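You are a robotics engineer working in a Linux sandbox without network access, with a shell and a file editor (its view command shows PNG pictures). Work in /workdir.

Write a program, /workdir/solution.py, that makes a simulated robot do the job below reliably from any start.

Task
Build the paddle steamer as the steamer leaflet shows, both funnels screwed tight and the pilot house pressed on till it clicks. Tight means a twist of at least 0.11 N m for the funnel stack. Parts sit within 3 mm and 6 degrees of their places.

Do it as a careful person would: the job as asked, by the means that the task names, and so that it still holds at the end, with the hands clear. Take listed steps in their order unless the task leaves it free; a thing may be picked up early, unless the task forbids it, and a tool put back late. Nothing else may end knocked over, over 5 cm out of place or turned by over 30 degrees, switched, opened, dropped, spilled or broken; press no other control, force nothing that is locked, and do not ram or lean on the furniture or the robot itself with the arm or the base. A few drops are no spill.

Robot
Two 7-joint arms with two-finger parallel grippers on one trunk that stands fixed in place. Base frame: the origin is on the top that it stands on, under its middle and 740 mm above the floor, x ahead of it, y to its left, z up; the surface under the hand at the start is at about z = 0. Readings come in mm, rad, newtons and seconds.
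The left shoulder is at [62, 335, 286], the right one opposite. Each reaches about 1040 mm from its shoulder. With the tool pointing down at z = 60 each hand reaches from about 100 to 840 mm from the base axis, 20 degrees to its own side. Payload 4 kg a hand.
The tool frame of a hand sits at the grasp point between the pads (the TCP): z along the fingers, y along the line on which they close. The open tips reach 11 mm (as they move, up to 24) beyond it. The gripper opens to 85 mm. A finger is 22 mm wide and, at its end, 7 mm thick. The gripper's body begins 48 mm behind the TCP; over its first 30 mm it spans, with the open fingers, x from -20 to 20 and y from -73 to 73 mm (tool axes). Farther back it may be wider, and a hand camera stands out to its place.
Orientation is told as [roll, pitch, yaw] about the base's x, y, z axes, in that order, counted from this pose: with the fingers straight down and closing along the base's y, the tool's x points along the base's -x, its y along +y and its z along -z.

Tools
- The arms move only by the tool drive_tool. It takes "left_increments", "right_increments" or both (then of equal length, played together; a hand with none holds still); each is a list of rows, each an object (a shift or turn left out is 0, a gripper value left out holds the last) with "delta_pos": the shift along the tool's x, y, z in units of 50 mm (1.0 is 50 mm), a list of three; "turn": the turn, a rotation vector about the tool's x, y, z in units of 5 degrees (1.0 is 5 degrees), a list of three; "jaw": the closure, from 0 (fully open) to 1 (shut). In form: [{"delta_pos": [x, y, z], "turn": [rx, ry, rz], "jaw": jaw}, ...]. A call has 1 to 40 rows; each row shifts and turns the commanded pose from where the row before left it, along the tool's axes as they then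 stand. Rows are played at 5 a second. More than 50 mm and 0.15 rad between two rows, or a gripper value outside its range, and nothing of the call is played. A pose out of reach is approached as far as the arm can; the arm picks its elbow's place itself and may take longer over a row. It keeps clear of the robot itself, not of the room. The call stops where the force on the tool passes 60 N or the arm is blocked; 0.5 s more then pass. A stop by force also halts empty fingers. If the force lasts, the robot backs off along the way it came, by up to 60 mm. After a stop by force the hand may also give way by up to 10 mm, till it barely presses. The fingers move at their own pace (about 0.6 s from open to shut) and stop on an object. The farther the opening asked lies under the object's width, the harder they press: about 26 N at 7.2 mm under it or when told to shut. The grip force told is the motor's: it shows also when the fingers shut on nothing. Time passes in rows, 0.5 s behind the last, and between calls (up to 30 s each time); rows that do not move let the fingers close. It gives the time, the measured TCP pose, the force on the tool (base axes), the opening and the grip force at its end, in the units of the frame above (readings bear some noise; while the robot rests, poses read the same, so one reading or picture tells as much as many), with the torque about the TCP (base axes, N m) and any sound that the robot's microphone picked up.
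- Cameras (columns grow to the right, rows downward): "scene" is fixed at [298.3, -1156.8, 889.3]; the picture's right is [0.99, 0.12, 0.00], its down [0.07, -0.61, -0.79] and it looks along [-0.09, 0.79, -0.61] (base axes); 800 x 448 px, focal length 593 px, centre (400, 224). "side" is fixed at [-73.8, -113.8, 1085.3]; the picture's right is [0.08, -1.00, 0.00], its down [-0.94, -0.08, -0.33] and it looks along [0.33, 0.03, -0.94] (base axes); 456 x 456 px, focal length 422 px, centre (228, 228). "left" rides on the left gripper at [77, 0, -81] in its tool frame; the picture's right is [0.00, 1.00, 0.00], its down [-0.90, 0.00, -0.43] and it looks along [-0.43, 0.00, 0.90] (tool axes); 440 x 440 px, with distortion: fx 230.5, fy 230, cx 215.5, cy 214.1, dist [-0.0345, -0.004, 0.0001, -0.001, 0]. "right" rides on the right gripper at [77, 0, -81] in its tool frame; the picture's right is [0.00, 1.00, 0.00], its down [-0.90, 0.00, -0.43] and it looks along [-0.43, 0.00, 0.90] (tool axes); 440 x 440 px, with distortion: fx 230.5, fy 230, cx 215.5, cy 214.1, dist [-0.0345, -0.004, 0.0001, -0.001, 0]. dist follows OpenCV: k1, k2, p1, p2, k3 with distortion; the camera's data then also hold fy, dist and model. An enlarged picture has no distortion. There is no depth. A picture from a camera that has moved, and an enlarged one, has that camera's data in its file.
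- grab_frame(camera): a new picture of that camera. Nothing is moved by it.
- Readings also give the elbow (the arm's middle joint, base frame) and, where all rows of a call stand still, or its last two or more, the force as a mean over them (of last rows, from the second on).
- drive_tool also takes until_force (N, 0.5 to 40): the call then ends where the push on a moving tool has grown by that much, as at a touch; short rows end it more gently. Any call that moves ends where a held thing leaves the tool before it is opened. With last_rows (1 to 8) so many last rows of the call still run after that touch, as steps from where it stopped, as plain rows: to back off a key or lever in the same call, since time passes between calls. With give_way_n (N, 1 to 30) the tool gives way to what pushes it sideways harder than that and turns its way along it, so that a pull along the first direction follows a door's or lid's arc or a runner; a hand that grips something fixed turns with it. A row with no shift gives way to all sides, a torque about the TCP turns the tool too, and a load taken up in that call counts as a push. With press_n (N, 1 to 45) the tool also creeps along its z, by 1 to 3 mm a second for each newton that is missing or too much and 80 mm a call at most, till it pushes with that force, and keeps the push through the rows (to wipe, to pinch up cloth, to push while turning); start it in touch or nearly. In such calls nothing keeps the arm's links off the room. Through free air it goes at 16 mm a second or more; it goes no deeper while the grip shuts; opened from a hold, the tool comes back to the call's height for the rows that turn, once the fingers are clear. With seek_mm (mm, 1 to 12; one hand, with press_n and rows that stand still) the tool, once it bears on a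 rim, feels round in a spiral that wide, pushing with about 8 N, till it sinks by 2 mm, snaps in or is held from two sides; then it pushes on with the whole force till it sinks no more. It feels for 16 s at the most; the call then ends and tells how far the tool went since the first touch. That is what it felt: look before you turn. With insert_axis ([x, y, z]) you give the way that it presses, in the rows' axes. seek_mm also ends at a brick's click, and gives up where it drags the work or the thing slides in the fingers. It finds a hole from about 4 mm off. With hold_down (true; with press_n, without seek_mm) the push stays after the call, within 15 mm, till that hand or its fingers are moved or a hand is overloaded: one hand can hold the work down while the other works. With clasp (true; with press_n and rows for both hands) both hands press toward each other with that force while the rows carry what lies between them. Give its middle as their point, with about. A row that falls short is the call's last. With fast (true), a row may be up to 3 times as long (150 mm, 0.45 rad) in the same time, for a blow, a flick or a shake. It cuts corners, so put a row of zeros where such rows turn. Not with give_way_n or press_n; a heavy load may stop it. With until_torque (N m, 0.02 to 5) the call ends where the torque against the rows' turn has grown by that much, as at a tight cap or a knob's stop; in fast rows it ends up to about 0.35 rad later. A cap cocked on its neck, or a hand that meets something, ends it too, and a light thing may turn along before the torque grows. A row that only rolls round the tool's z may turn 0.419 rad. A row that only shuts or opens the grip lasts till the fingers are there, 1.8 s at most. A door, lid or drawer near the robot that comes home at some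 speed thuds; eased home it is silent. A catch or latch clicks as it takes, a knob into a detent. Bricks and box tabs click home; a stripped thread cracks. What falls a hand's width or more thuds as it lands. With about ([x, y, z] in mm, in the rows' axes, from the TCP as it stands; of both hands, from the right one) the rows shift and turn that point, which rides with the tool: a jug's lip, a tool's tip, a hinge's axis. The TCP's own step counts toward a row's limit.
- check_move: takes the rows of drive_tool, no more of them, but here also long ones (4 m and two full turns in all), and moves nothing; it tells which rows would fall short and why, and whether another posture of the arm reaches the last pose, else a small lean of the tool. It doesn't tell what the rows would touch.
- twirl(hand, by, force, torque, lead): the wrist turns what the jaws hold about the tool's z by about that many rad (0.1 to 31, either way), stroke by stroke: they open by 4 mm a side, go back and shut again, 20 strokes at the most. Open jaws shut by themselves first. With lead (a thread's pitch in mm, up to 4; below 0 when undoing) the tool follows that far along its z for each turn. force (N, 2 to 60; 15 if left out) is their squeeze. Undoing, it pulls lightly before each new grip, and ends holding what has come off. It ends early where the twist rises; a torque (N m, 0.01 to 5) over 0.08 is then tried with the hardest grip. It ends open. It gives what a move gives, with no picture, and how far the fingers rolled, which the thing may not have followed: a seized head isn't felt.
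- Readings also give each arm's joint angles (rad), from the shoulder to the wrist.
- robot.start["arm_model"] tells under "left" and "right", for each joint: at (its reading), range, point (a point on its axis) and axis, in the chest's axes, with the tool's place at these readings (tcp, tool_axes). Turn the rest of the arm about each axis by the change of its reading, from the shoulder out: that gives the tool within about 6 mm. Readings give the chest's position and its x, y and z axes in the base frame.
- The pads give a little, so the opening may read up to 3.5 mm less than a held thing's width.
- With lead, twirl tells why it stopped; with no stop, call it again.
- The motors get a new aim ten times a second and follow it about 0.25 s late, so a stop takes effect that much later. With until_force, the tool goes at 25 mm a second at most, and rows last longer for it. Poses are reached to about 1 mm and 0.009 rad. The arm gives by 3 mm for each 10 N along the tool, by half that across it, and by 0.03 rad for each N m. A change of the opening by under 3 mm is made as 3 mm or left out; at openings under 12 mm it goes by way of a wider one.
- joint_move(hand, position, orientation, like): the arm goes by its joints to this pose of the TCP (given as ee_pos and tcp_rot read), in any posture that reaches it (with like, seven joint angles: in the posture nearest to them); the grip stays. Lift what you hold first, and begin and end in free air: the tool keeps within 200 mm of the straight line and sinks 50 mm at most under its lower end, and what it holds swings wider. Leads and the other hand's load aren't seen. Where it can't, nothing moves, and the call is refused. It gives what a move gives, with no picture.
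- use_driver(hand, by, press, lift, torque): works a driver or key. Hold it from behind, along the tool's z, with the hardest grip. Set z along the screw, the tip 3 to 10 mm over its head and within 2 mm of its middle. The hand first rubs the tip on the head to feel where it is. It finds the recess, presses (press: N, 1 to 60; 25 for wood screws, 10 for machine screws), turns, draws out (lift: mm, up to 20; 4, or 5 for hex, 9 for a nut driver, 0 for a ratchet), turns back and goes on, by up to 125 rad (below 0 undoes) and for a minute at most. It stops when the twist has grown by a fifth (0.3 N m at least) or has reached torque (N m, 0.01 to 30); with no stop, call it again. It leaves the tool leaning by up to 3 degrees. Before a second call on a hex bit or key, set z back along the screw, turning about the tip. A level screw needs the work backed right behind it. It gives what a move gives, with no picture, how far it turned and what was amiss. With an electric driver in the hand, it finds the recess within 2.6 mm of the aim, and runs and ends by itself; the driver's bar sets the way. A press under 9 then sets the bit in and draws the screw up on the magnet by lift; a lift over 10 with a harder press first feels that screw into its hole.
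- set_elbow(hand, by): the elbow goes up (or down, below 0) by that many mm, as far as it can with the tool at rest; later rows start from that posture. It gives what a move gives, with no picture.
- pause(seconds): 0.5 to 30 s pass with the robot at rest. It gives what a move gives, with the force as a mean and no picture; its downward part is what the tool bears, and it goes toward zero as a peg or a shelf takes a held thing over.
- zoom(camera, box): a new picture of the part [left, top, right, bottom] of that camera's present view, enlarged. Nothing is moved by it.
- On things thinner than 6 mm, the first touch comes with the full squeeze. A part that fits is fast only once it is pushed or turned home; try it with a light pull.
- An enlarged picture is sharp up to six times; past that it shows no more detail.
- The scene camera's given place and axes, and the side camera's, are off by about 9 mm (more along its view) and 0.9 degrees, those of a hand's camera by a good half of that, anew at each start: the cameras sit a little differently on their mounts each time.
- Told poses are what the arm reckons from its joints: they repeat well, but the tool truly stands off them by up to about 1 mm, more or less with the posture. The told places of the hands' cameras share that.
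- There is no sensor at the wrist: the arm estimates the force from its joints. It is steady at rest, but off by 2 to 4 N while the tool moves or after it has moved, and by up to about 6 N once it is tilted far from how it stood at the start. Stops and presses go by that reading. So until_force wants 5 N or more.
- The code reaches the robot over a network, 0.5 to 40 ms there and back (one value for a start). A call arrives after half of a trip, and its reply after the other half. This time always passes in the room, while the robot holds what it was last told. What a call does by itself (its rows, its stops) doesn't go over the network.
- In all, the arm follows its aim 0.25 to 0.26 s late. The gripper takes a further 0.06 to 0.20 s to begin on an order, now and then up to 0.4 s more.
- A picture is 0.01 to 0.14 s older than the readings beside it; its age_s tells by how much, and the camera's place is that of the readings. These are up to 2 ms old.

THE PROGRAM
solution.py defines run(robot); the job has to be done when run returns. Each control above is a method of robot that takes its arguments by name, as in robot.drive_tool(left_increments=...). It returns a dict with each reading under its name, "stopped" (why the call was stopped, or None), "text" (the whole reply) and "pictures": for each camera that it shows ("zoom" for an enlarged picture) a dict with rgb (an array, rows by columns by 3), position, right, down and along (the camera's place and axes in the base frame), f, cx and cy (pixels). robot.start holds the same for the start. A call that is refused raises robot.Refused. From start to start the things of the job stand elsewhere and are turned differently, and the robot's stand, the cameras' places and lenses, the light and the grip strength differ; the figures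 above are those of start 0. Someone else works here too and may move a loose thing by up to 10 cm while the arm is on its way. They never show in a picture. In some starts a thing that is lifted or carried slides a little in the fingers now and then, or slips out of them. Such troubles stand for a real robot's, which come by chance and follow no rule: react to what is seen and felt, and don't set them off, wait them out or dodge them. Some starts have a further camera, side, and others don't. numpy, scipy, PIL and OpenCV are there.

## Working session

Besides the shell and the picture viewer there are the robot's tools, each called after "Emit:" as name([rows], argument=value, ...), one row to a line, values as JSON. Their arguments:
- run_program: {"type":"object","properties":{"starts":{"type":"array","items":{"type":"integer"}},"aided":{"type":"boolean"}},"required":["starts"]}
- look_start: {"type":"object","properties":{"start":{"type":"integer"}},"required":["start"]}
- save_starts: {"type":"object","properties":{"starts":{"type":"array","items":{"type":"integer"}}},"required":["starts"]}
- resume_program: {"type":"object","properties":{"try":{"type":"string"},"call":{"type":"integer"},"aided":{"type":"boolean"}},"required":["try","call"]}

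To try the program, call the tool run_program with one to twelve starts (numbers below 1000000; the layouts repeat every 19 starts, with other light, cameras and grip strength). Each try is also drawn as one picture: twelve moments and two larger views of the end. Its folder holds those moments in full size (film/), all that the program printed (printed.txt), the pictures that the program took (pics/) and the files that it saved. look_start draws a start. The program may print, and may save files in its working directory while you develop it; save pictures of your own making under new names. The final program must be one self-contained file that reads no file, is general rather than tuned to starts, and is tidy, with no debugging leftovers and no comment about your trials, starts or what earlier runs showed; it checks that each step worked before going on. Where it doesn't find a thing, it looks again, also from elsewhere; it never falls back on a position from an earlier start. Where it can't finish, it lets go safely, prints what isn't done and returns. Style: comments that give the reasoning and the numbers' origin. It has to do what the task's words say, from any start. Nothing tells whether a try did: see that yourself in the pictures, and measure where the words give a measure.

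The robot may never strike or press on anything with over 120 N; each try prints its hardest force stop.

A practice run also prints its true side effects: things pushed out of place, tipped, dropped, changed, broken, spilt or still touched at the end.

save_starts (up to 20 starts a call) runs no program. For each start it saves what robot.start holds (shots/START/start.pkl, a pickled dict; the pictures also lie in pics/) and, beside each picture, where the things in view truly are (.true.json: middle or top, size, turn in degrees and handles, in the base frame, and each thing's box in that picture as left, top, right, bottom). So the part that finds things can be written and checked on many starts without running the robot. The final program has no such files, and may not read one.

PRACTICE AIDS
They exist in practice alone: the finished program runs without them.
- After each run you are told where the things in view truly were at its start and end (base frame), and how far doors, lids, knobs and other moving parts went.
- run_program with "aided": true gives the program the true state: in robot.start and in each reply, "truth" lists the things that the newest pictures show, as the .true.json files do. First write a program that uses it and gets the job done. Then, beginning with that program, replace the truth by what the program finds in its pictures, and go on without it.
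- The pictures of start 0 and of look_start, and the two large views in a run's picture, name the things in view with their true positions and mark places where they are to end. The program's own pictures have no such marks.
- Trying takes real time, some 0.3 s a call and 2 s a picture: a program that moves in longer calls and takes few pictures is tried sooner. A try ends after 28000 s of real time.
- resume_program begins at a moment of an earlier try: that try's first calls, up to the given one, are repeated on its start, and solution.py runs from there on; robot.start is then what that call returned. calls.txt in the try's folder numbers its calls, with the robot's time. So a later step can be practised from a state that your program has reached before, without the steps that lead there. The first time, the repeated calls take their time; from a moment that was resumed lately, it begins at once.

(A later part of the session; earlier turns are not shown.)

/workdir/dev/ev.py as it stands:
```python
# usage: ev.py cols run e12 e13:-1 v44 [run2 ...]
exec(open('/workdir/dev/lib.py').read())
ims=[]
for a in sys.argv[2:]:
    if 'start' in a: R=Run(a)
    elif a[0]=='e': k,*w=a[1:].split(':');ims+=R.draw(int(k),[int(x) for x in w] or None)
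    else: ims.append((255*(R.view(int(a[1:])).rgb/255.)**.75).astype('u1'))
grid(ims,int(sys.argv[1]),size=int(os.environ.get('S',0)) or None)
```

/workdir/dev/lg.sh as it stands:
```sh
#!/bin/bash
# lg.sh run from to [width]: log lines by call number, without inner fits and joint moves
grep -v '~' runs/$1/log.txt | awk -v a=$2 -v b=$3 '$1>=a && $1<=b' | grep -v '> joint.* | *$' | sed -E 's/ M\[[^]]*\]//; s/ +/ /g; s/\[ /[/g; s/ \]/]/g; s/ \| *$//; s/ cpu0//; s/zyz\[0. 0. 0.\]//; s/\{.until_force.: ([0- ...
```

```bash
cd /workdir && dev/lg.sh 022_start87 308 345 190 | grep -v "fit HULL" | head -50; python3 dev/why.py 022_start87 1 ROOF | cut -c1-900
```

```text
 308 431.1 > drive l 6 [295.3 -327.3 158.8] tilt0 gap56.0/29 F[-0.2 0.4 0.] err[0.01 -0.15 0.01]
 308 431.1 # fit_on left [-3. 0. 88.] 
 309 437.9 # side_look left HULL@[246. -81. 54.]
 310 439.6 > joint l 0 [166.9 -156.7 158.7] tilt1 gap0.0/21 F[-0.3 0.1 0.9] STOP stopped (left hand): the held thing left the tool; the commanded pose is now the measured one | heard: thud /
 310 439.6 !! side_look Trouble the roof slipped out of the fingers s0
 310 439.6 # regain ROOF@[167. -156. 145.]
 317 453.6 e1152 find ROOF [167.3 -144.9 9.1] [167.3 -145. 0.6] zyz[80.2 0. -102.7] merit=1.44
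 317 453.6 # offset ROOF@[167. -145. 9.] [-3. 0. 88.] 
 317 453.6 = offset 99.35 -87.70 0.23 0.81
 317 453.6 # offset ROOF@[167. -145. 9.] [-3. 0. 88.] 
 317 453.6 = offset 99.35 -87.70 0.23 0.81
 317 453.6 # plan ROOF@[167. -145. 9.] [-3. 0. 88.] 
 317 453.6 = plan plan FLAGSTAFF right cost 7.2 w14 tip[-1.5 0.4 6.2] tilt15 [355.8 47.3 0.] zyz[120. 0. 0.] cpu1
 317 453.6 # pick_up plan FLAGSTAFF right cost 7.2 w14 tip[-1.5 0.4 6.2] tilt15 [355.8 47.3 0.] zyz[120. 0. 0.]
 317 453.6 # reach plan FLAGSTAFF right cost 7.2 w14 tip[-1.5 0.4 6.2] tilt15 [355.8 47.3 0.] zyz[120. 0. 0.]
 319 458.5 e1153 fit FLAGSTAFF v170-170 span6 moved[-0.33 0.95 -0.23 -0.01 -0.02 0.4] share 0.98 merit 1.41 4:0.92 7:0.57
 319 458.5 e1155 fit FLAGSTAFF v170-170 span6 moved[3.85 -0.29 -0.23 -0.01 -0.03 -29.59] share 0.98 merit 1.41 4:0.92 7:0.55
 319 458.5 e1157 fit FLAGSTAFF v170-170 span6 moved[8.09 0.72 -0.23 -0.01 -0.03 -59.59] share 0.98 merit 1.41 4:0.92 7:0.55
 319 458.5 e1159 fit FLAGSTAFF v170-170 span6 moved[11.23 3.69 -0.2 -0.02 -0.02 -11.08] share 0.71 merit 0.00 4:0.91 7:0.00
 319 458.5 e1161 fit FLAGSTAFF v170-170 span6 moved[12.48 7.88 -0.16 -0.01 -0.02 -37.23] share 0.71 merit 0.00 4:0.90 7:0.00
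 319 458.5 e1163 fit FLAGSTAFF v170-170 span6 moved[11.45 12.1 -0.23 -0.01 -0.03 9.81] share 0.88 merit 0.00 4:0.89 7:0.00
 319 458.5 e1165 fit FLAGSTAFF v170-170 span6 moved[8.48 15.3 -0.23 -0.01 -0.03 -13.48] share 0.85 merit 0.00 4:0.89 7:0.00
 319 458.5 e1167 fit FLAGSTAFF v170-170 span6 moved[4.29 16.52 -0.23 -0.03 -0.04 -35.12] share 0.78 merit 0.00 4:0.90 7:0.00
 319 458.5 e1169 fit FLAGSTAFF v170-170 span6 moved[0.05 15.51 -0.22 -0.03 -0.04 -65.07] share 0.78 merit 0.00 4:0.90 7:0.00
 319 458.5 e1171 fit FLAGSTAFF v170-170 span6 moved[-3.12 12.51 -0.21 -0.03 -0.05 -95.04] share 0.78 merit 0.00 4:0.90 7:0.00
 319 458.5 e1173 fit FLAGSTAFF v170-170 span6 moved[-4.34 8.36 -0.24 -0.02 -0.03 60.39] share 0.98 merit 1.41 4:0.92 7:0.57
 319 458.5 e1175 fit FLAGSTAFF v170-170 span6 moved[-3.33 4.12 -0.24 -0.02 -0.02 30.4] share 0.98 merit 1.41 4:0.92 7:0.57
 320 461.6 > drive r 8 u12 [232.4 -232.3 116.2] tilt15 gap30.0/0 F[0.5 -2. 0.7] err[-0.55 0.01 0.14]
 321 461.6 e1177 fit FLAGSTAFF v170-171 span4 moved[-0.13 -0.4 -0.39 0. -0.04 -0.03] share 0.98 merit 1.40 4:0.89 7:0.56
 321 461.6 e1179 fit FLAGSTAFF v170-171 span4 moved[4.06 -1.61 -0.39 0.01 -0.04 -30.03] share 0.98 merit 1.40 4:0.89 7:0.56
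 321 461.6 e1181 fit FLAGSTAFF v170-171 span4 moved[8.3 -0.57 -0.39 0.02 -0.04 -60.03] share 0.98 merit 1.40 4:0.89 7:0.56
 321 461.6 e1183 fit FLAGSTAFF v170-171 span4 moved[11.48 2.49 -0.29 0. -0.03 -12.68] share 0.71 merit 0.00 4:0.89 7:0.00
 321 461.6 e1185 fit FLAGSTAFF v170-171 span4 moved[12.61 6.6 -0.39 0. -0.05 39.67] share 0.85 merit 0.00 4:0.88 7:0.00
 321 461.6 e1187 fit FLAGSTAFF v170-171 span4 moved[11.58 10.84 -0.38 0.01 -0.05 9.66] share 0.85 merit 0.00 4:0.88 7:0.00
 321 461.6 e1189 fit FLAGSTAFF v170-171 span4 moved[8.55 13.97 -0.4 0.01 -0.06 -6.13] share 0.82 merit 0.00 4:0.90 7:0.00
 321 461.6 e1191 fit FLAGSTAFF v170-171 span4 moved[-3.38 -0.4 -0.29 0.02 0.01 -21.68] share 0.35 merit 0.00 4:0.27 7:0.22
 321 461.6 e1193 fit FLAGSTAFF v170-171 span4 moved[0.14 14.15 -0.37 0.02 -0.05 -66.12] share 0.82 merit 0.00 4:0.90 7:0.00
 321 461.6 e1195 fit FLAGSTAFF v170-171 span4 moved[-10.77 -4.45 -0.32 0. 0.05 -81.67] share 0.35 merit 0.00 4:0.27 7:0.22
 321 461.6 e1197 fit FLAGSTAFF v170-171 span4 moved[-4.19 6.98 -0.41 -0.01 -0.05 59.97] share 0.98 merit 1.40 4:0.89 7:0.56
 321 461.6 e1199 fit FLAGSTAFF v170-171 span4 moved[-3.14 2.75 -0.39 -0. -0.05 29.97] share 0.98 merit 1.40 4:0.89 7:0.56
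 322 468.0 > drive r 17 u12 [232.8 -232.8 37.5] tilt15 gap30.0/0 F[1.7 -1.2 1.6] err[0. -0.09 -0.52]
 324 468.0 e1202 fit FLAGSTAFF v170-173 span4 moved[-0.14 0.11 -0.08 -0.06 -0. -0.01] share 0.97 merit 1.34 4:0.75 7:0.71
 324 468.0 e1204 fit FLAGSTAFF v170-173 span4 moved[4.04 -1.11 -0.08 -0.06 -0.02 -30.01] share 0.97 merit 1.34 4:0.75 7:0.71
 324 468.0 e1206 fit FLAGSTAFF v170-173 span4 moved[6.08 2.74 -1.66 0.12 -0.09 -59.93] share 0.86 merit 1.06 4:0.42 7:0.14
 324 468.0 e1208 fit FLAGSTAFF v170-173 span4 moved[3.46 0.93 1.38 -0.19 0.02 56.65] share 0.37 merit 0.00 4:0.36 7:0.00
 324 468.0 e1209 fit FLAGSTAFF v170-173 span4 moved[6.68 8.51 19.09 2.97 11.43 62.37] share 0.28 merit 0.00 4:0.26 7:0.00
 324 468.0 e1210 fit FLAGSTAFF v170-173 span4 moved[-2.16 -7.74 1.26 0.01 -0.04 39.76] share 0.31 merit 0.00 4:0.42 7:0.08
 324 468.0 e1211 fit FLAGSTAFF v170-173 span4 moved[13.53 8.07 0.38 4.54 -9.6 39.17] share 0.65 merit 0.00 4:0.68 7:0.00
 324 468.0 e1212 fit FLAGSTAFF v170-173 span4 moved[7.82 7.54 2.54 -0.07 0.01 9.11] share 0.52 merit 0.00 4:0.60 7:0.00
 324 468.0 e1213 fit FLAGSTAFF v170-173 span4 moved[12.49 12.29 0.37 6.77 -7.96 9.23] share 0.65 merit 0.00 4:0.68 7:0.00
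hull [245.6 -81.5  54.2] tilt 0.3 yaw -23.0 ; roof [ 167.3 -144.9    9.1] tilt 0.0 yaw -23.0 ; board [334.5 241.2   9. ] tilt 0.0 yaw -85.0 ; board [ 276.4 -361.7    9. ] tilt 0.0 yaw -98.0 ; pilot house [ 384.9 -477.    24.1] tilt 0.0 yaw -73.0 ; funnel [ 421.5 -382.8   18.3] tilt 101.2 yaw -18.0 ; funnel [ 254.3 -451.9   21.4] tilt 87.7 yaw -153.0 ; flagstaff [360.   38.8  34.1] tilt 0.1 yaw 120.0 ; 
left 890 posture 547 high 766 room 0 best room -1.6 posture&high 547 best room then -3.1 all 0 tilts []
right 890 posture 288 high 766 room 0 best room -1.6 posture&high 288 best room then -8.6 all 0 tilts []
```

```bash
cd /workdir && for d in runs/01[89]_* runs/02*; do awk -v d=${d#runs/} '/# pick_up/{p=$0; t=$2} /slipped/&&/!!/{sub(/.*plan /,"",p); sub(/cost [0-9.]+ /,"",p); gsub(/ +/," ",p); print d, $4, "after", int($2-t) "s", substr(p,1,60), "|", g} / grip /{g=$0; sub(/.*change /,"",g); gsub(/ +/," ",g)}' $d/log.txt; done; echo; grep -h "# pick_up plan \(ROOF\|DECK\)" runs/02*/log.txt | sed -E 's/.*plan (ROOF|DECK).*tip\[ *[-0-9.]+ +[-0-9.]+ +([-0-9.]+) *\] (tilt[0-9]+).*/\1 \2 \3/' | sort | uniq -c | sort -k2,2 -k3n | tr '\n' ';' | sed -E 's/ +/ /g'
```

```text
018_start0 pick_up after 17s left w47.6 tip[ 0. 0. -12.5] tilt0 direct | [ 0.06 -1.94 -0.08 -1.41 0.15 -0.64] share 0.45 best 0.84
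018_start0 pick_up after 22s right w42.0 tip[41.1 -0. 9.6] tilt15 direct | [-0.16 0.26 -0.11 -0.28 -0.22 0.2 ] share 0.96 best 0.97
018_start0 set_down after 140s right w42.0 tip[ 7.2 0. 12.3] tilt30 direct | [-0.15 -0.3 -0.01 0.17 0.07 0.29] share 0.83 best 0.84
018_start5 pick_up after 20s right w30 tip[ 1.3 0. 18.8] tilt60 [ 320. -160. 9.] zyz[-60. | [-0.4 -0.14 0.33 0.57 0.1 0.24] share 0.95 best 0.95
019_start1 set_down after 26s left w76.0 tip[ 1.8 0. -6. ] tilt30 [420. 560. 23.8] zyz[90. | [-0.42 -1.95 0.4 0.2 -0.01 0.23] share 0.93 best 0.93
019_start1 pick_up after 18s left w60.0 tip[ 0. 0. -3.] tilt0 direct | [-0.18 0.7 -0.51 0. 0.07 0.14] share 0.98 best 0.98
019_start1 pick_up after 21s right w56.0 tip[ 0. 0. -3.] tilt0 direct | [ 0.04 -0.68 -0.43 -0.22 0.13 -0.03] share 0.94 best 0.94
020_start14 pick_up after 25s right w56.0 tip[ 0. -0. 2.] tilt0 direct | [-0.13 -0.08 0.07 -0.01 -0. -0.01] share 0.97 best 0.97
020_start8 pick_up after 18s right w56.0 tip[0. 0. 2.] tilt0 direct | [ 0.03 -0.54 -0.09 0.27 0.13 0.06] share 0.96 best 0.96
021_start58 pick_up after 21s ROOF right w56.0 tip[ 0. 0. -3.] tilt0 direct | [-0.21 -0.38 0. -0. 0.12 0.18] share 0.97 best 0.97
021_start61 fit_on after 22s WHEEL left w47.6 tip[ 0. 0. -12.5] tilt0 direct | [-0.14 -1.22 0.04 0.55 0.02 0.14] share 0.89 best 0.89
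021_start61 fit_on after 24s SALOON left w52.0 tip[-1.8 -0. 12. ] tilt30 direct | [-0.13 -1.23 0.15 -0. -0.04 0.1 ] share 0.98 best 0.98
021_start61 pick_up after 26s FLAGSTAFF right w14 tip[ 0. -0. 6.] tilt0 direct | [ 0.33 0.51 -0.37 0.45 -1. -0. ] share 0.91 best 0.95
021_start73 pick_up after 21s WHEEL left w47.6 tip[ 0. -0. -12.5] tilt0 direct | [-0.25 1.4 -0.1 0.4 0.45 0.46] share 0.84 best 0.84
021_start75 pick_up after 18s BERTH left w42.0 tip[-0.3 0. 10. ] tilt15 direct | [-0.12 1.49 0.06 -0.32 0. -0.14] share 0.96 best 0.97
021_start75 fit_on after 19s BERTH right w42.0 tip[-8. 0. 11.] tilt30 direct | [-0.24 -0.9 0.21 1.05 0.44 0.3 ] share 0.97 best 0.97
022_start78 side_look after 26s ROOF left w56.0 tip[ 0. 0. -0.5] tilt0 direct | [ 0.25 -1.7 -0.34 1.66 0.4 0.08] share 0.99 best 0.99
022_start82 fit_on after 21s BERTH left w42.0 tip[0.9 0. 7.6] tilt15 direct | [ 0.09 -0.63 0.22 0.29 -0.13 -0.08] share 0.99 best 0.99
022_start82 pick_up after 18s BERTH right w42.0 tip[ 8. 0. 11.] tilt30 direct | [ 0.09 0.24 0.01 0.06 0.04 -0.33] share 0.96 best 0.96
022_start86 side_look after 77s WHEEL left w47.6 tip[ 0. -1.8 -12. ] tilt30 direct | [-1.27 -0.27 2.67 2.38 1.8 0.82] share 0.34 best 0.44
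022_start87 side_look after 26s ROOF left w56.0 tip[0. 0. 2.] tilt0 direct | [-0.01 0.14 0.07 -0.33 0.17 -0.04] share 0.97 best 0.97
022_start88 side_look after 29s ROOF right w56.0 tip[ 0. -0. 2.] tilt0 direct | [ 0.4 0.74 -0.19 -0.62 -0.29 0.01] share 0.98 best 0.98

 12 DECK -3. tilt0; 2 DECK -0.5 tilt0; 5 DECK -0.4 tilt15; 1 DECK 2. tilt15; 2 DECK 2. tilt0; 1 DECK 3. tilt15; 6 ROOF -3. tilt0; 10 ROOF -0.5 tilt0; 1 ROOF -0.4 tilt15; 2 ROOF 2. tilt15; 16 ROOF 2. tilt0; 4 ROOF 3. tilt15;
```

```bash
cd /workdir && python3 dev/ev.py 3 022_start78 e1398 e1404 022_start87 e1152
```

```text
(no output)
```

View /workdir/v/a.png

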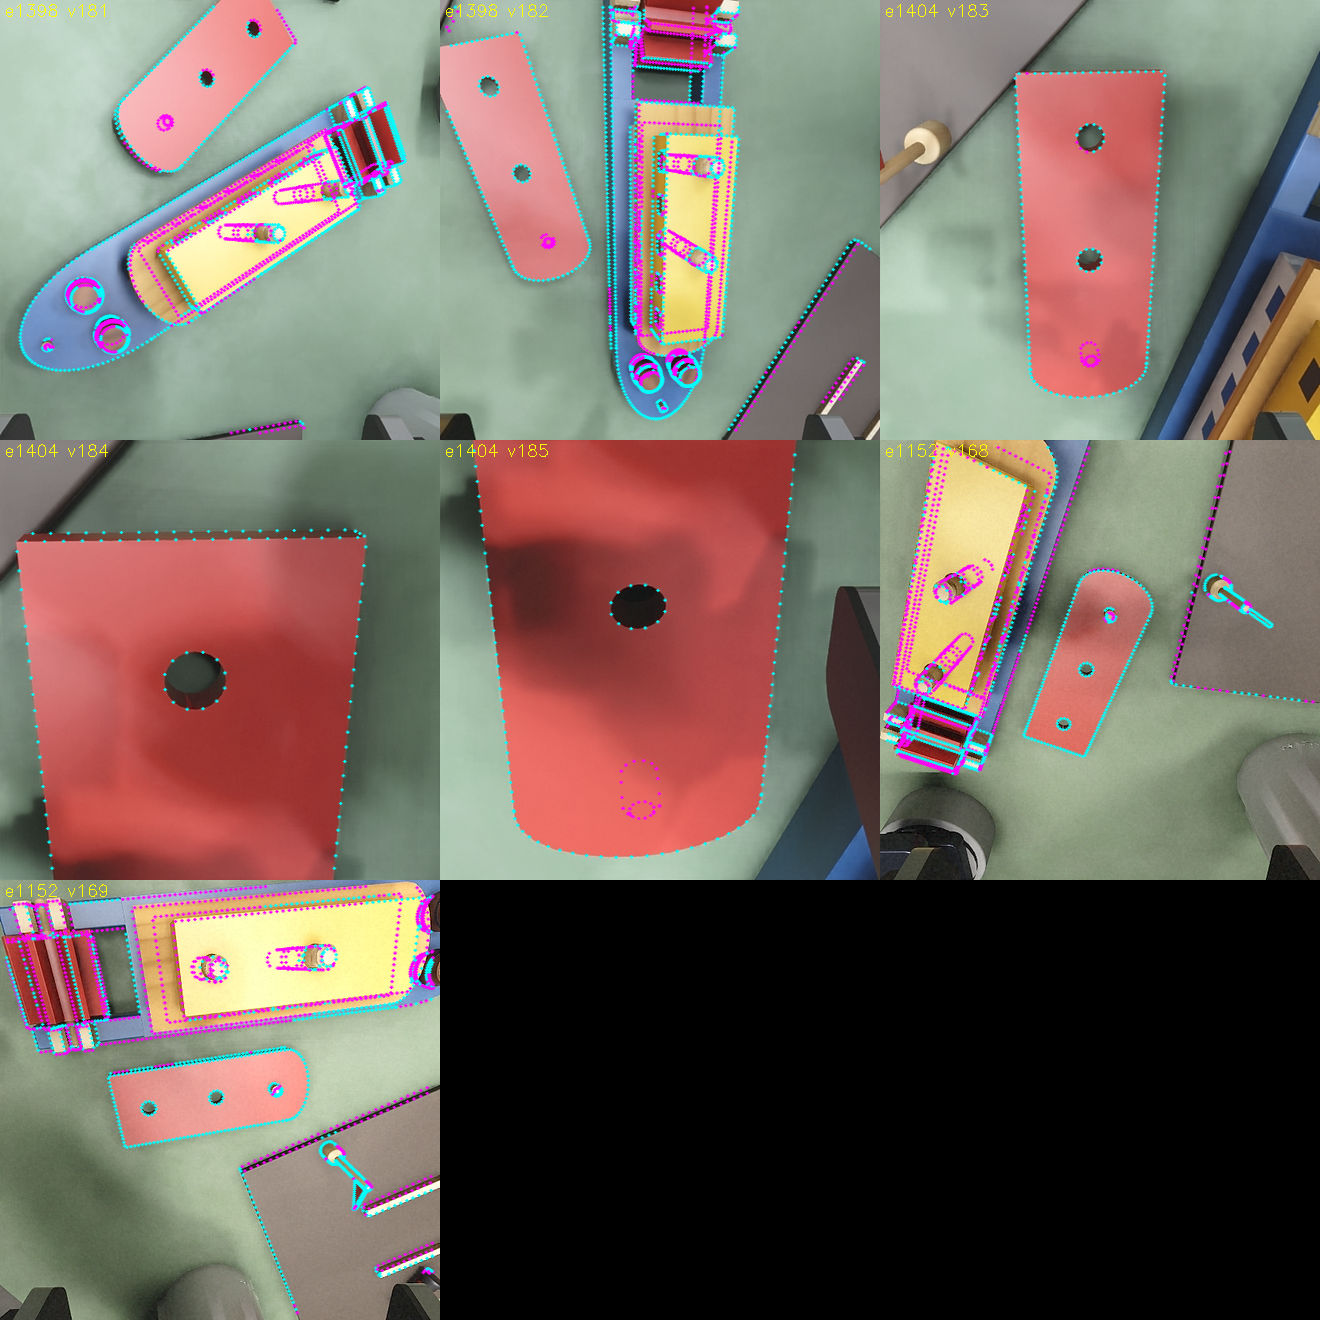

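```bash
cd /workdir && dev/lg.sh 022_start85 385 409 170 | grep -v "offset" | head -48; python3 dev/why.py 022_start85 0 FUNNEL | cut -c1-700
```

```text
 385 634.0 > drive r 5 [368.5 176.4 161.1] tilt3 gap37.8/0 F[-1.8 -1.1 2.2] err[0. -0.1 0.]
 385 634.0 = wrench 0.29
 385 634.0 # look_over right FUNNEL@[370. 178. 123.]
 387 634.9 > drive r 2 [368.5 176.6 195.8] tilt3 gap37.8/0 F[-1.3 -2. -0.1] err[0. 0.2 -4.53]
 390 634.9 e1390 fit HULL v207-210 span6 moved[-2.79 0.99 0.08 -0.13 -0. -2.86] share 0.92 merit 1.35 2:0.88 4:0.77 5:0.12 7:0.99
 390 634.9 e1392 fit FUNNEL v207-210 span3 moved[0.6 0.22 0.36 0.05 -0.02 0.] share 0.93 merit 1.24 7:0.92 9:0.60
 390 634.9 e1393 fit FUNNEL v207-210 span2 moved[0.6 0.21 0.33 0.03 -0.03 0.] share 0.93 merit 1.24 7:0.92 9:0.60
 390 634.9 = build_in False cpu10
 390 634.9 # build_in FUNNEL [-2. 0. 96.] 
 390 634.9 # plan FUNNEL@[268. -351. 12.] [-2. 0. 96.] 
 390 634.9 = plan plan FUNNEL right cost 6.2 w22 tip[-3.4 -0. 29.1] tilt75 [233.5 -340. 11.] zyz[-0. 87.7 180.] cpu1
 390 634.9 # pick_up plan FUNNEL right cost 6.2 w22 tip[-3.4 -0. 29.1] tilt75 [233.5 -340. 11.] zyz[-0. 87.7 180.]
 390 634.9 # reach plan FUNNEL right cost 6.2 w22 tip[-3.4 -0. 29.1] tilt75 [233.5 -340. 11.] zyz[-0. 87.7 180.]
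 391 638.3 > drive r 1 [368.6 176.3 195.1] tilt3 gap85.0/0 F[-0.9 -2.1 0.1] err[0.1 -0.3 -0.7]
 395 647.1 e1394 fit FUNNEL v211-211 span6 moved[-0.03 -0.01 0.37 -0.04 -0.03 0.46] share 0.91 merit 1.40 7:0.98 9:0.98
 395 647.1 e1395 fit FUNNEL v211-211 span6 moved[0.04 -0.11 0.1 -0.81 -0.69 0.44] share 0.91 merit 1.40 7:0.98 9:0.99
 395 647.1 e1396 fit FUNNEL v211-211 span6 moved[-0.66 1.06 0.07 -0. -0. -0.6] share 0.34 merit 0.00 7:0.00 9:0.76
 395 647.1 e1397 fit FUNNEL v211-211 span6 moved[-0.4 0.96 -1.07 2.78 2.36 -0.32] share 0.34 merit 0.00 7:0.00 9:0.77
 396 653.6 > drive r 29 u12 [273.6 -357.2 64.3] tilt12 gap37.8/0 F[-0.2 0.7 6.5] err[0.48 -0.04 1.64]
 397 653.6 e1398 fit FUNNEL v211-212 span4 moved[-0.82 -0.13 0.65 -0.1 -0.09 0.14] share 0.91 merit 1.39 7:0.95 9:0.96
 397 653.6 e1399 fit FUNNEL v211-212 span4 moved[-0.67 -0.35 -0.65 -1.01 -0.89 0.15] share 0.93 merit 1.41 7:0.95 9:0.96
 397 653.6 e1400 fit FUNNEL v211-212 span4 moved[-0.13 -0.76 1.02 -0.07 -0.06 -0.] share 0.39 merit 0.00 7:0.00 9:0.82
 397 653.6 e1401 fit FUNNEL v211-212 span4 moved[-1.01 0.29 3.02 -0.7 -0.63 -0.17] share 0.43 merit 0.00 7:0.00 9:0.80
 398 655.3 > drive r 8 u12 [272.7 -356.3 57.2] tilt12 gap37.8/0 F[-0.1 -0.2 2.9] err[0.36 0.91 24.56] STOP stopped in row 4 (right hand): the force on the tool changed by
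 399 656.5 > drive r 6 u12 [271.7 -356.3 54.7] tilt12 gap37.8/0 F[-2.3 1.9 2.5] err[-0.64 0.91 22.06] STOP stopped in row 4 (right hand): the force on the tool changed by
 400 657.7 > drive r 6 u12 [272.8 -356.1 53.6] tilt12 gap37.8/0 F[0.3 -1.3 1.3] err[0.46 1.11 20.96] STOP stopped in row 3 (right hand): the force on the tool changed by 
 400 657.7 !! reach Trouble the right hand met something on its way down s0
 400 657.7 # plan FUNNEL@[267. -351. 13.] [-2. 0. 96.] 
 400 657.7 = plan plan FUNNEL right cost 5.7 w22 tip[-3.4 -0. 29.1] tilt75 [233.5 -340. 11.] zyz[-0. 87.7 180.] cpu1
 400 657.7 # pick_up plan FUNNEL right cost 5.7 w22 tip[-3.4 -0. 29.1] tilt75 [233.5 -340. 11.] zyz[-0. 87.7 180.]
 400 657.7 # reach plan FUNNEL right cost 5.7 w22 tip[-3.4 -0. 29.1] tilt75 [233.5 -340. 11.] zyz[-0. 87.7 180.]
 401 661.3 > drive r 8 [272.7 -357.2 201.7] tilt12 gap37.8/0 F[-0.3 -0.6 -0.8] err[-0.1 -1.1 0.27]
 402 662.6 > drive r 1 [272.8 -357.3 201.5] tilt12 gap85.0/0 F[-0.3 -0.6 -0.6] err[0. -1.2 0.07]
 404 663.7 e1403 fit FUNNEL v213-213 span6 moved[-0.04 -0.07 0.56 -0.03 -0.02 0.] share 0.89 merit 1.38 7:0.97 9:0.98
 404 663.7 e1404 fit FUNNEL v213-213 span6 moved[-0. -0.1 -0.18 -0.47 -0.38 -0.02] share 0.88 merit 1.37 7:0.97 9:0.98
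 404 663.7 e1405 fit FUNNEL v213-213 span6 moved[-0.73 0.73 0.08 -0.01 -0.01 -0.02] share 0.37 merit 0.00 7:0.00 9:0.76
 404 663.7 e1406 fit FUNNEL v213-213 span6 moved[-0.55 0.57 -1.77 2.72 2.37 0.05] share 0.39 merit 0.00 7:0.00 9:0.77
 405 670.2 > drive r 29 u12 [272.4 -356.9 63.7] tilt12 gap37.8/1 F[-1.8 1.8 5.4] err[0.08 0.4 0.87]
 406 670.2 e1407 fit FUNNEL v213-214 span4 moved[0.01 0.36 0.66 -0.08 -0.07 0.1] share 0.92 merit 1.39 7:0.95 9:0.95
 406 670.2 e1408 fit FUNNEL v213-214 span4 moved[0.16 0.18 -0.66 -0.78 -0.68 0.08] share 0.92 merit 1.40 7:0.94 9:0.96
 406 670.2 e1409 fit FUNNEL v213-214 span4 moved[0.65 -0.32 0.88 -0.07 -0.06 0.] share 0.40 merit 0.00 7:0.00 9:0.81
 406 670.2 e1410 fit FUNNEL v213-214 span4 moved[-0.22 0.64 2.81 -0.78 -0.68 -0.26] share 0.45 merit 0.00 7:0.00 9:0.80
 407 671.8 > drive r 8 u12 [272.6 -356.6 59.5] tilt12 gap37.8/1 F[0.2 -0.4 1.8] err[0.24 0.29 26.88] STOP stopped in row 4 (right hand): the force on the tool changed by 
 408 673.0 > drive r 7 u12 [272. -355.9 58.5] tilt12 gap37.4/0 F[0.9 1.4 2.7] err[-0.36 0.99 25.88] STOP stopped in row 3 (right hand): the force on the tool changed by a
 408 673.0 !! reach Trouble the right hand met something on its way down s1
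 408 673.0 # plan FUNNEL@[267. -351. 13.] [-2. 0. 96.] 
 408 673.0 = plan plan FUNNEL right cost 5.7 w22 tip[-3.4 -0. 29.1] tilt75 [233.5 -340. 11.] zyz[-0. 87.7 180.] cpu1
 408 673.0 # pick_up plan FUNNEL right cost 5.7 w22 tip[-3.4 -0. 29.1] tilt75 [233.5 -340. 11.] zyz[-0. 87.7 180.]
hull [320.6 151.2  54.2] tilt 0.1 yaw -152.0 ; board [ 324.9 -164.1    9. ] tilt 0.0 yaw -90.0 ; board [318.3 466.8   9. ] tilt 0.0 yaw 98.0 ; pilot house [ 410.9 -330.5   13.8] tilt 86.0 yaw 83.0 ; funnel [ 267.1 -351.2   12.8] tilt 87.6 yaw 130.0 ; flagstaff [253.7   6.7   5.5] tilt 94.5 yaw 169.0 ; 
left 636 posture 198 high 552 room 86 best room 6.0 posture&high 198 best room then 6.0 all 49 tilts [20. 30. 50.]
right 636 posture 136 high 552 room 86 best room 6.0 posture&high 136 best room then 6.0 all 10 tilts [10. 20. 30.]
```

```bash
cd /workdir && dev/lg.sh 022_start86 125 160 170 | grep -v "offset" | grep -v "fit WHEEL" | head -60
```

```text
 126 217.3 > drive l 16 u12 [451.6 451.7 89.7] tilt30 gap64.0/0 F[-0.7 0. 1.4] err[-0.24 -0.49 -0.17]
 128 220.7 > drive l 12 u12 [452.2 451.8 38.6] tilt30 gap64.0/0 F[1.1 -1.7 1.2] err[0.35 -0.5 -0.93]
 131 222.8 > drive l 1 [452.2 452. 39.1] tilt30 gap47.6/29 F[0.9 -1.6 1.7] err[0.35 -0.3 -0.43]
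 133 222.8 e776+2 grip WHEEL change [-0.16 -0.8 0.03 -0.1 -0.12 -0.64] share 0.92 best 0.92
 134 224.4 > drive l 4 [451.8 452. 53.8] tilt30 gap47.6/29 F[0.3 -0.1 -1.3] err[-0.05 -0.3 -0.73]
 135 226.1 > drive l 6 [451.5 452.2 165.8] tilt30 gap47.6/29 F[-1.2 -2.2 -2.] err[-0.35 -0.1 -0.07]
 135 226.1 # fit_on left [-135.3 0. 30.] 
 137 231.7 # side_look left HULL@[254. 71. 54.]
 140 233.5 e779 fit HULL v76-77 span6 moved[-0.3 1.01 0.61 0.06 -0.26 -0.1] share 0.91 merit 1.38 2:0.95 4:0.88
 141 235.7 = side_look ..
 143 235.7 e781+2 grip WHEEL change [-1.61 0.07 -2.42 0.39 -2. 0.1] share 0.93 best 0.93
 145 235.7 e784 fit HULL v76-81 span4 moved[1.12 0.94 0.73 0.14 -0.21 0.01] share 0.91 merit 1.38 2:0.96 4:0.84
 146 241.7 > drive l 23 u12 [131.1 23.5 66.3] tilt35 gap47.6/28 F[-1.4 -1.4 -0.7] err[0.17 0.38 7.47] STOP stopped in row 23 (left hand): the force on the tool changed by
 147 243.3 > drive l 3 u12 [131.3 22.9 62.4] tilt35 gap47.6/28 F[0.2 0. -1.] err[0.37 -0.22 3.57] STOP stopped in row 3 (left hand): the force on the tool changed by as m
 148 244.2 > drive l 2 u12 [131.1 22.8 62.3] tilt35 gap47.6/28 F[-0.2 -0.8 7.] err[0.17 -0.32 3.47]
 150 244.2 e787+20 grip WHEEL change [0.28 0.09 -4.74 -0.12 -5.54 -0.12] share 0.92 best 0.93
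 152 244.2 e808 fit HULL v76-85 span4 moved[-0.12 -0.24 0.71 0.15 -0.22 -0.] share 0.90 merit 1.38 2:0.96 4:0.84
 153 247.3 > drive l 4 u12 [126.6 24.9 52.5] tilt40 gap47.6/28 F[-3.5 1. 10.1] err[-2.03 0.36 1.15]
 153 247.3 # feel_down left [128.6 24.5 29.3] zyz[127.5 139.9 -155.8] 19
 154 249.2 > drive l 21 u8 [127.7 24.9 50.8] tilt40 gap47.3/27 F[-0.9 -0.4 0.3] err[-0.93 0.36 25.45] STOP stopped in row 7 (left hand): the force on the tool changed by 
 154 249.2 = feel_down 21.45
 155 266.3 > drive l 3 {'press_n': 10, 'insert_axis': array([-0.59, 0.26, 0.76]), 'seek_mm': 5} [123.3 29.8 43.4] tilt40 gap47.3/27 F[-1.3 -3.3 5.3] err[-4.4 4.9 -7.4] | 
 155 266.3 # feel_down left [123.3 29.8 29.3] zyz[127.5 139.9 -155.8] 19
 156 267.6 > drive l 14 u8 [123.8 29.8 43.5] tilt40 gap47.3/27 F[-0.4 -2.3 0.2] err[0.5 0. 19.1] STOP stopped in row 4 (left hand): the force on the tool changed by as mu
 156 267.6 = feel_down 14.15
 158 267.6 e811+20 grip WHEEL change [9.55 -0.11 -3.99 -0.41 -33.93 0.31] share 0.31 best 0.82
 158 267.6 !! fit_on Trouble the paddle wheel stuck over its seat s0
 158 267.6 # fit_on left [-135.3 0. 30.] 
 158 267.6 !! fit_on NoWay the part is held the wrong way for that s1
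 158 267.6 # set_down left
 159 272.0 > drive l 7 [123.6 30.4 168.3] tilt40 gap47.3/27 F[-0.5 -0.1 -1.] err[-0.2 0.6 0.7]
```

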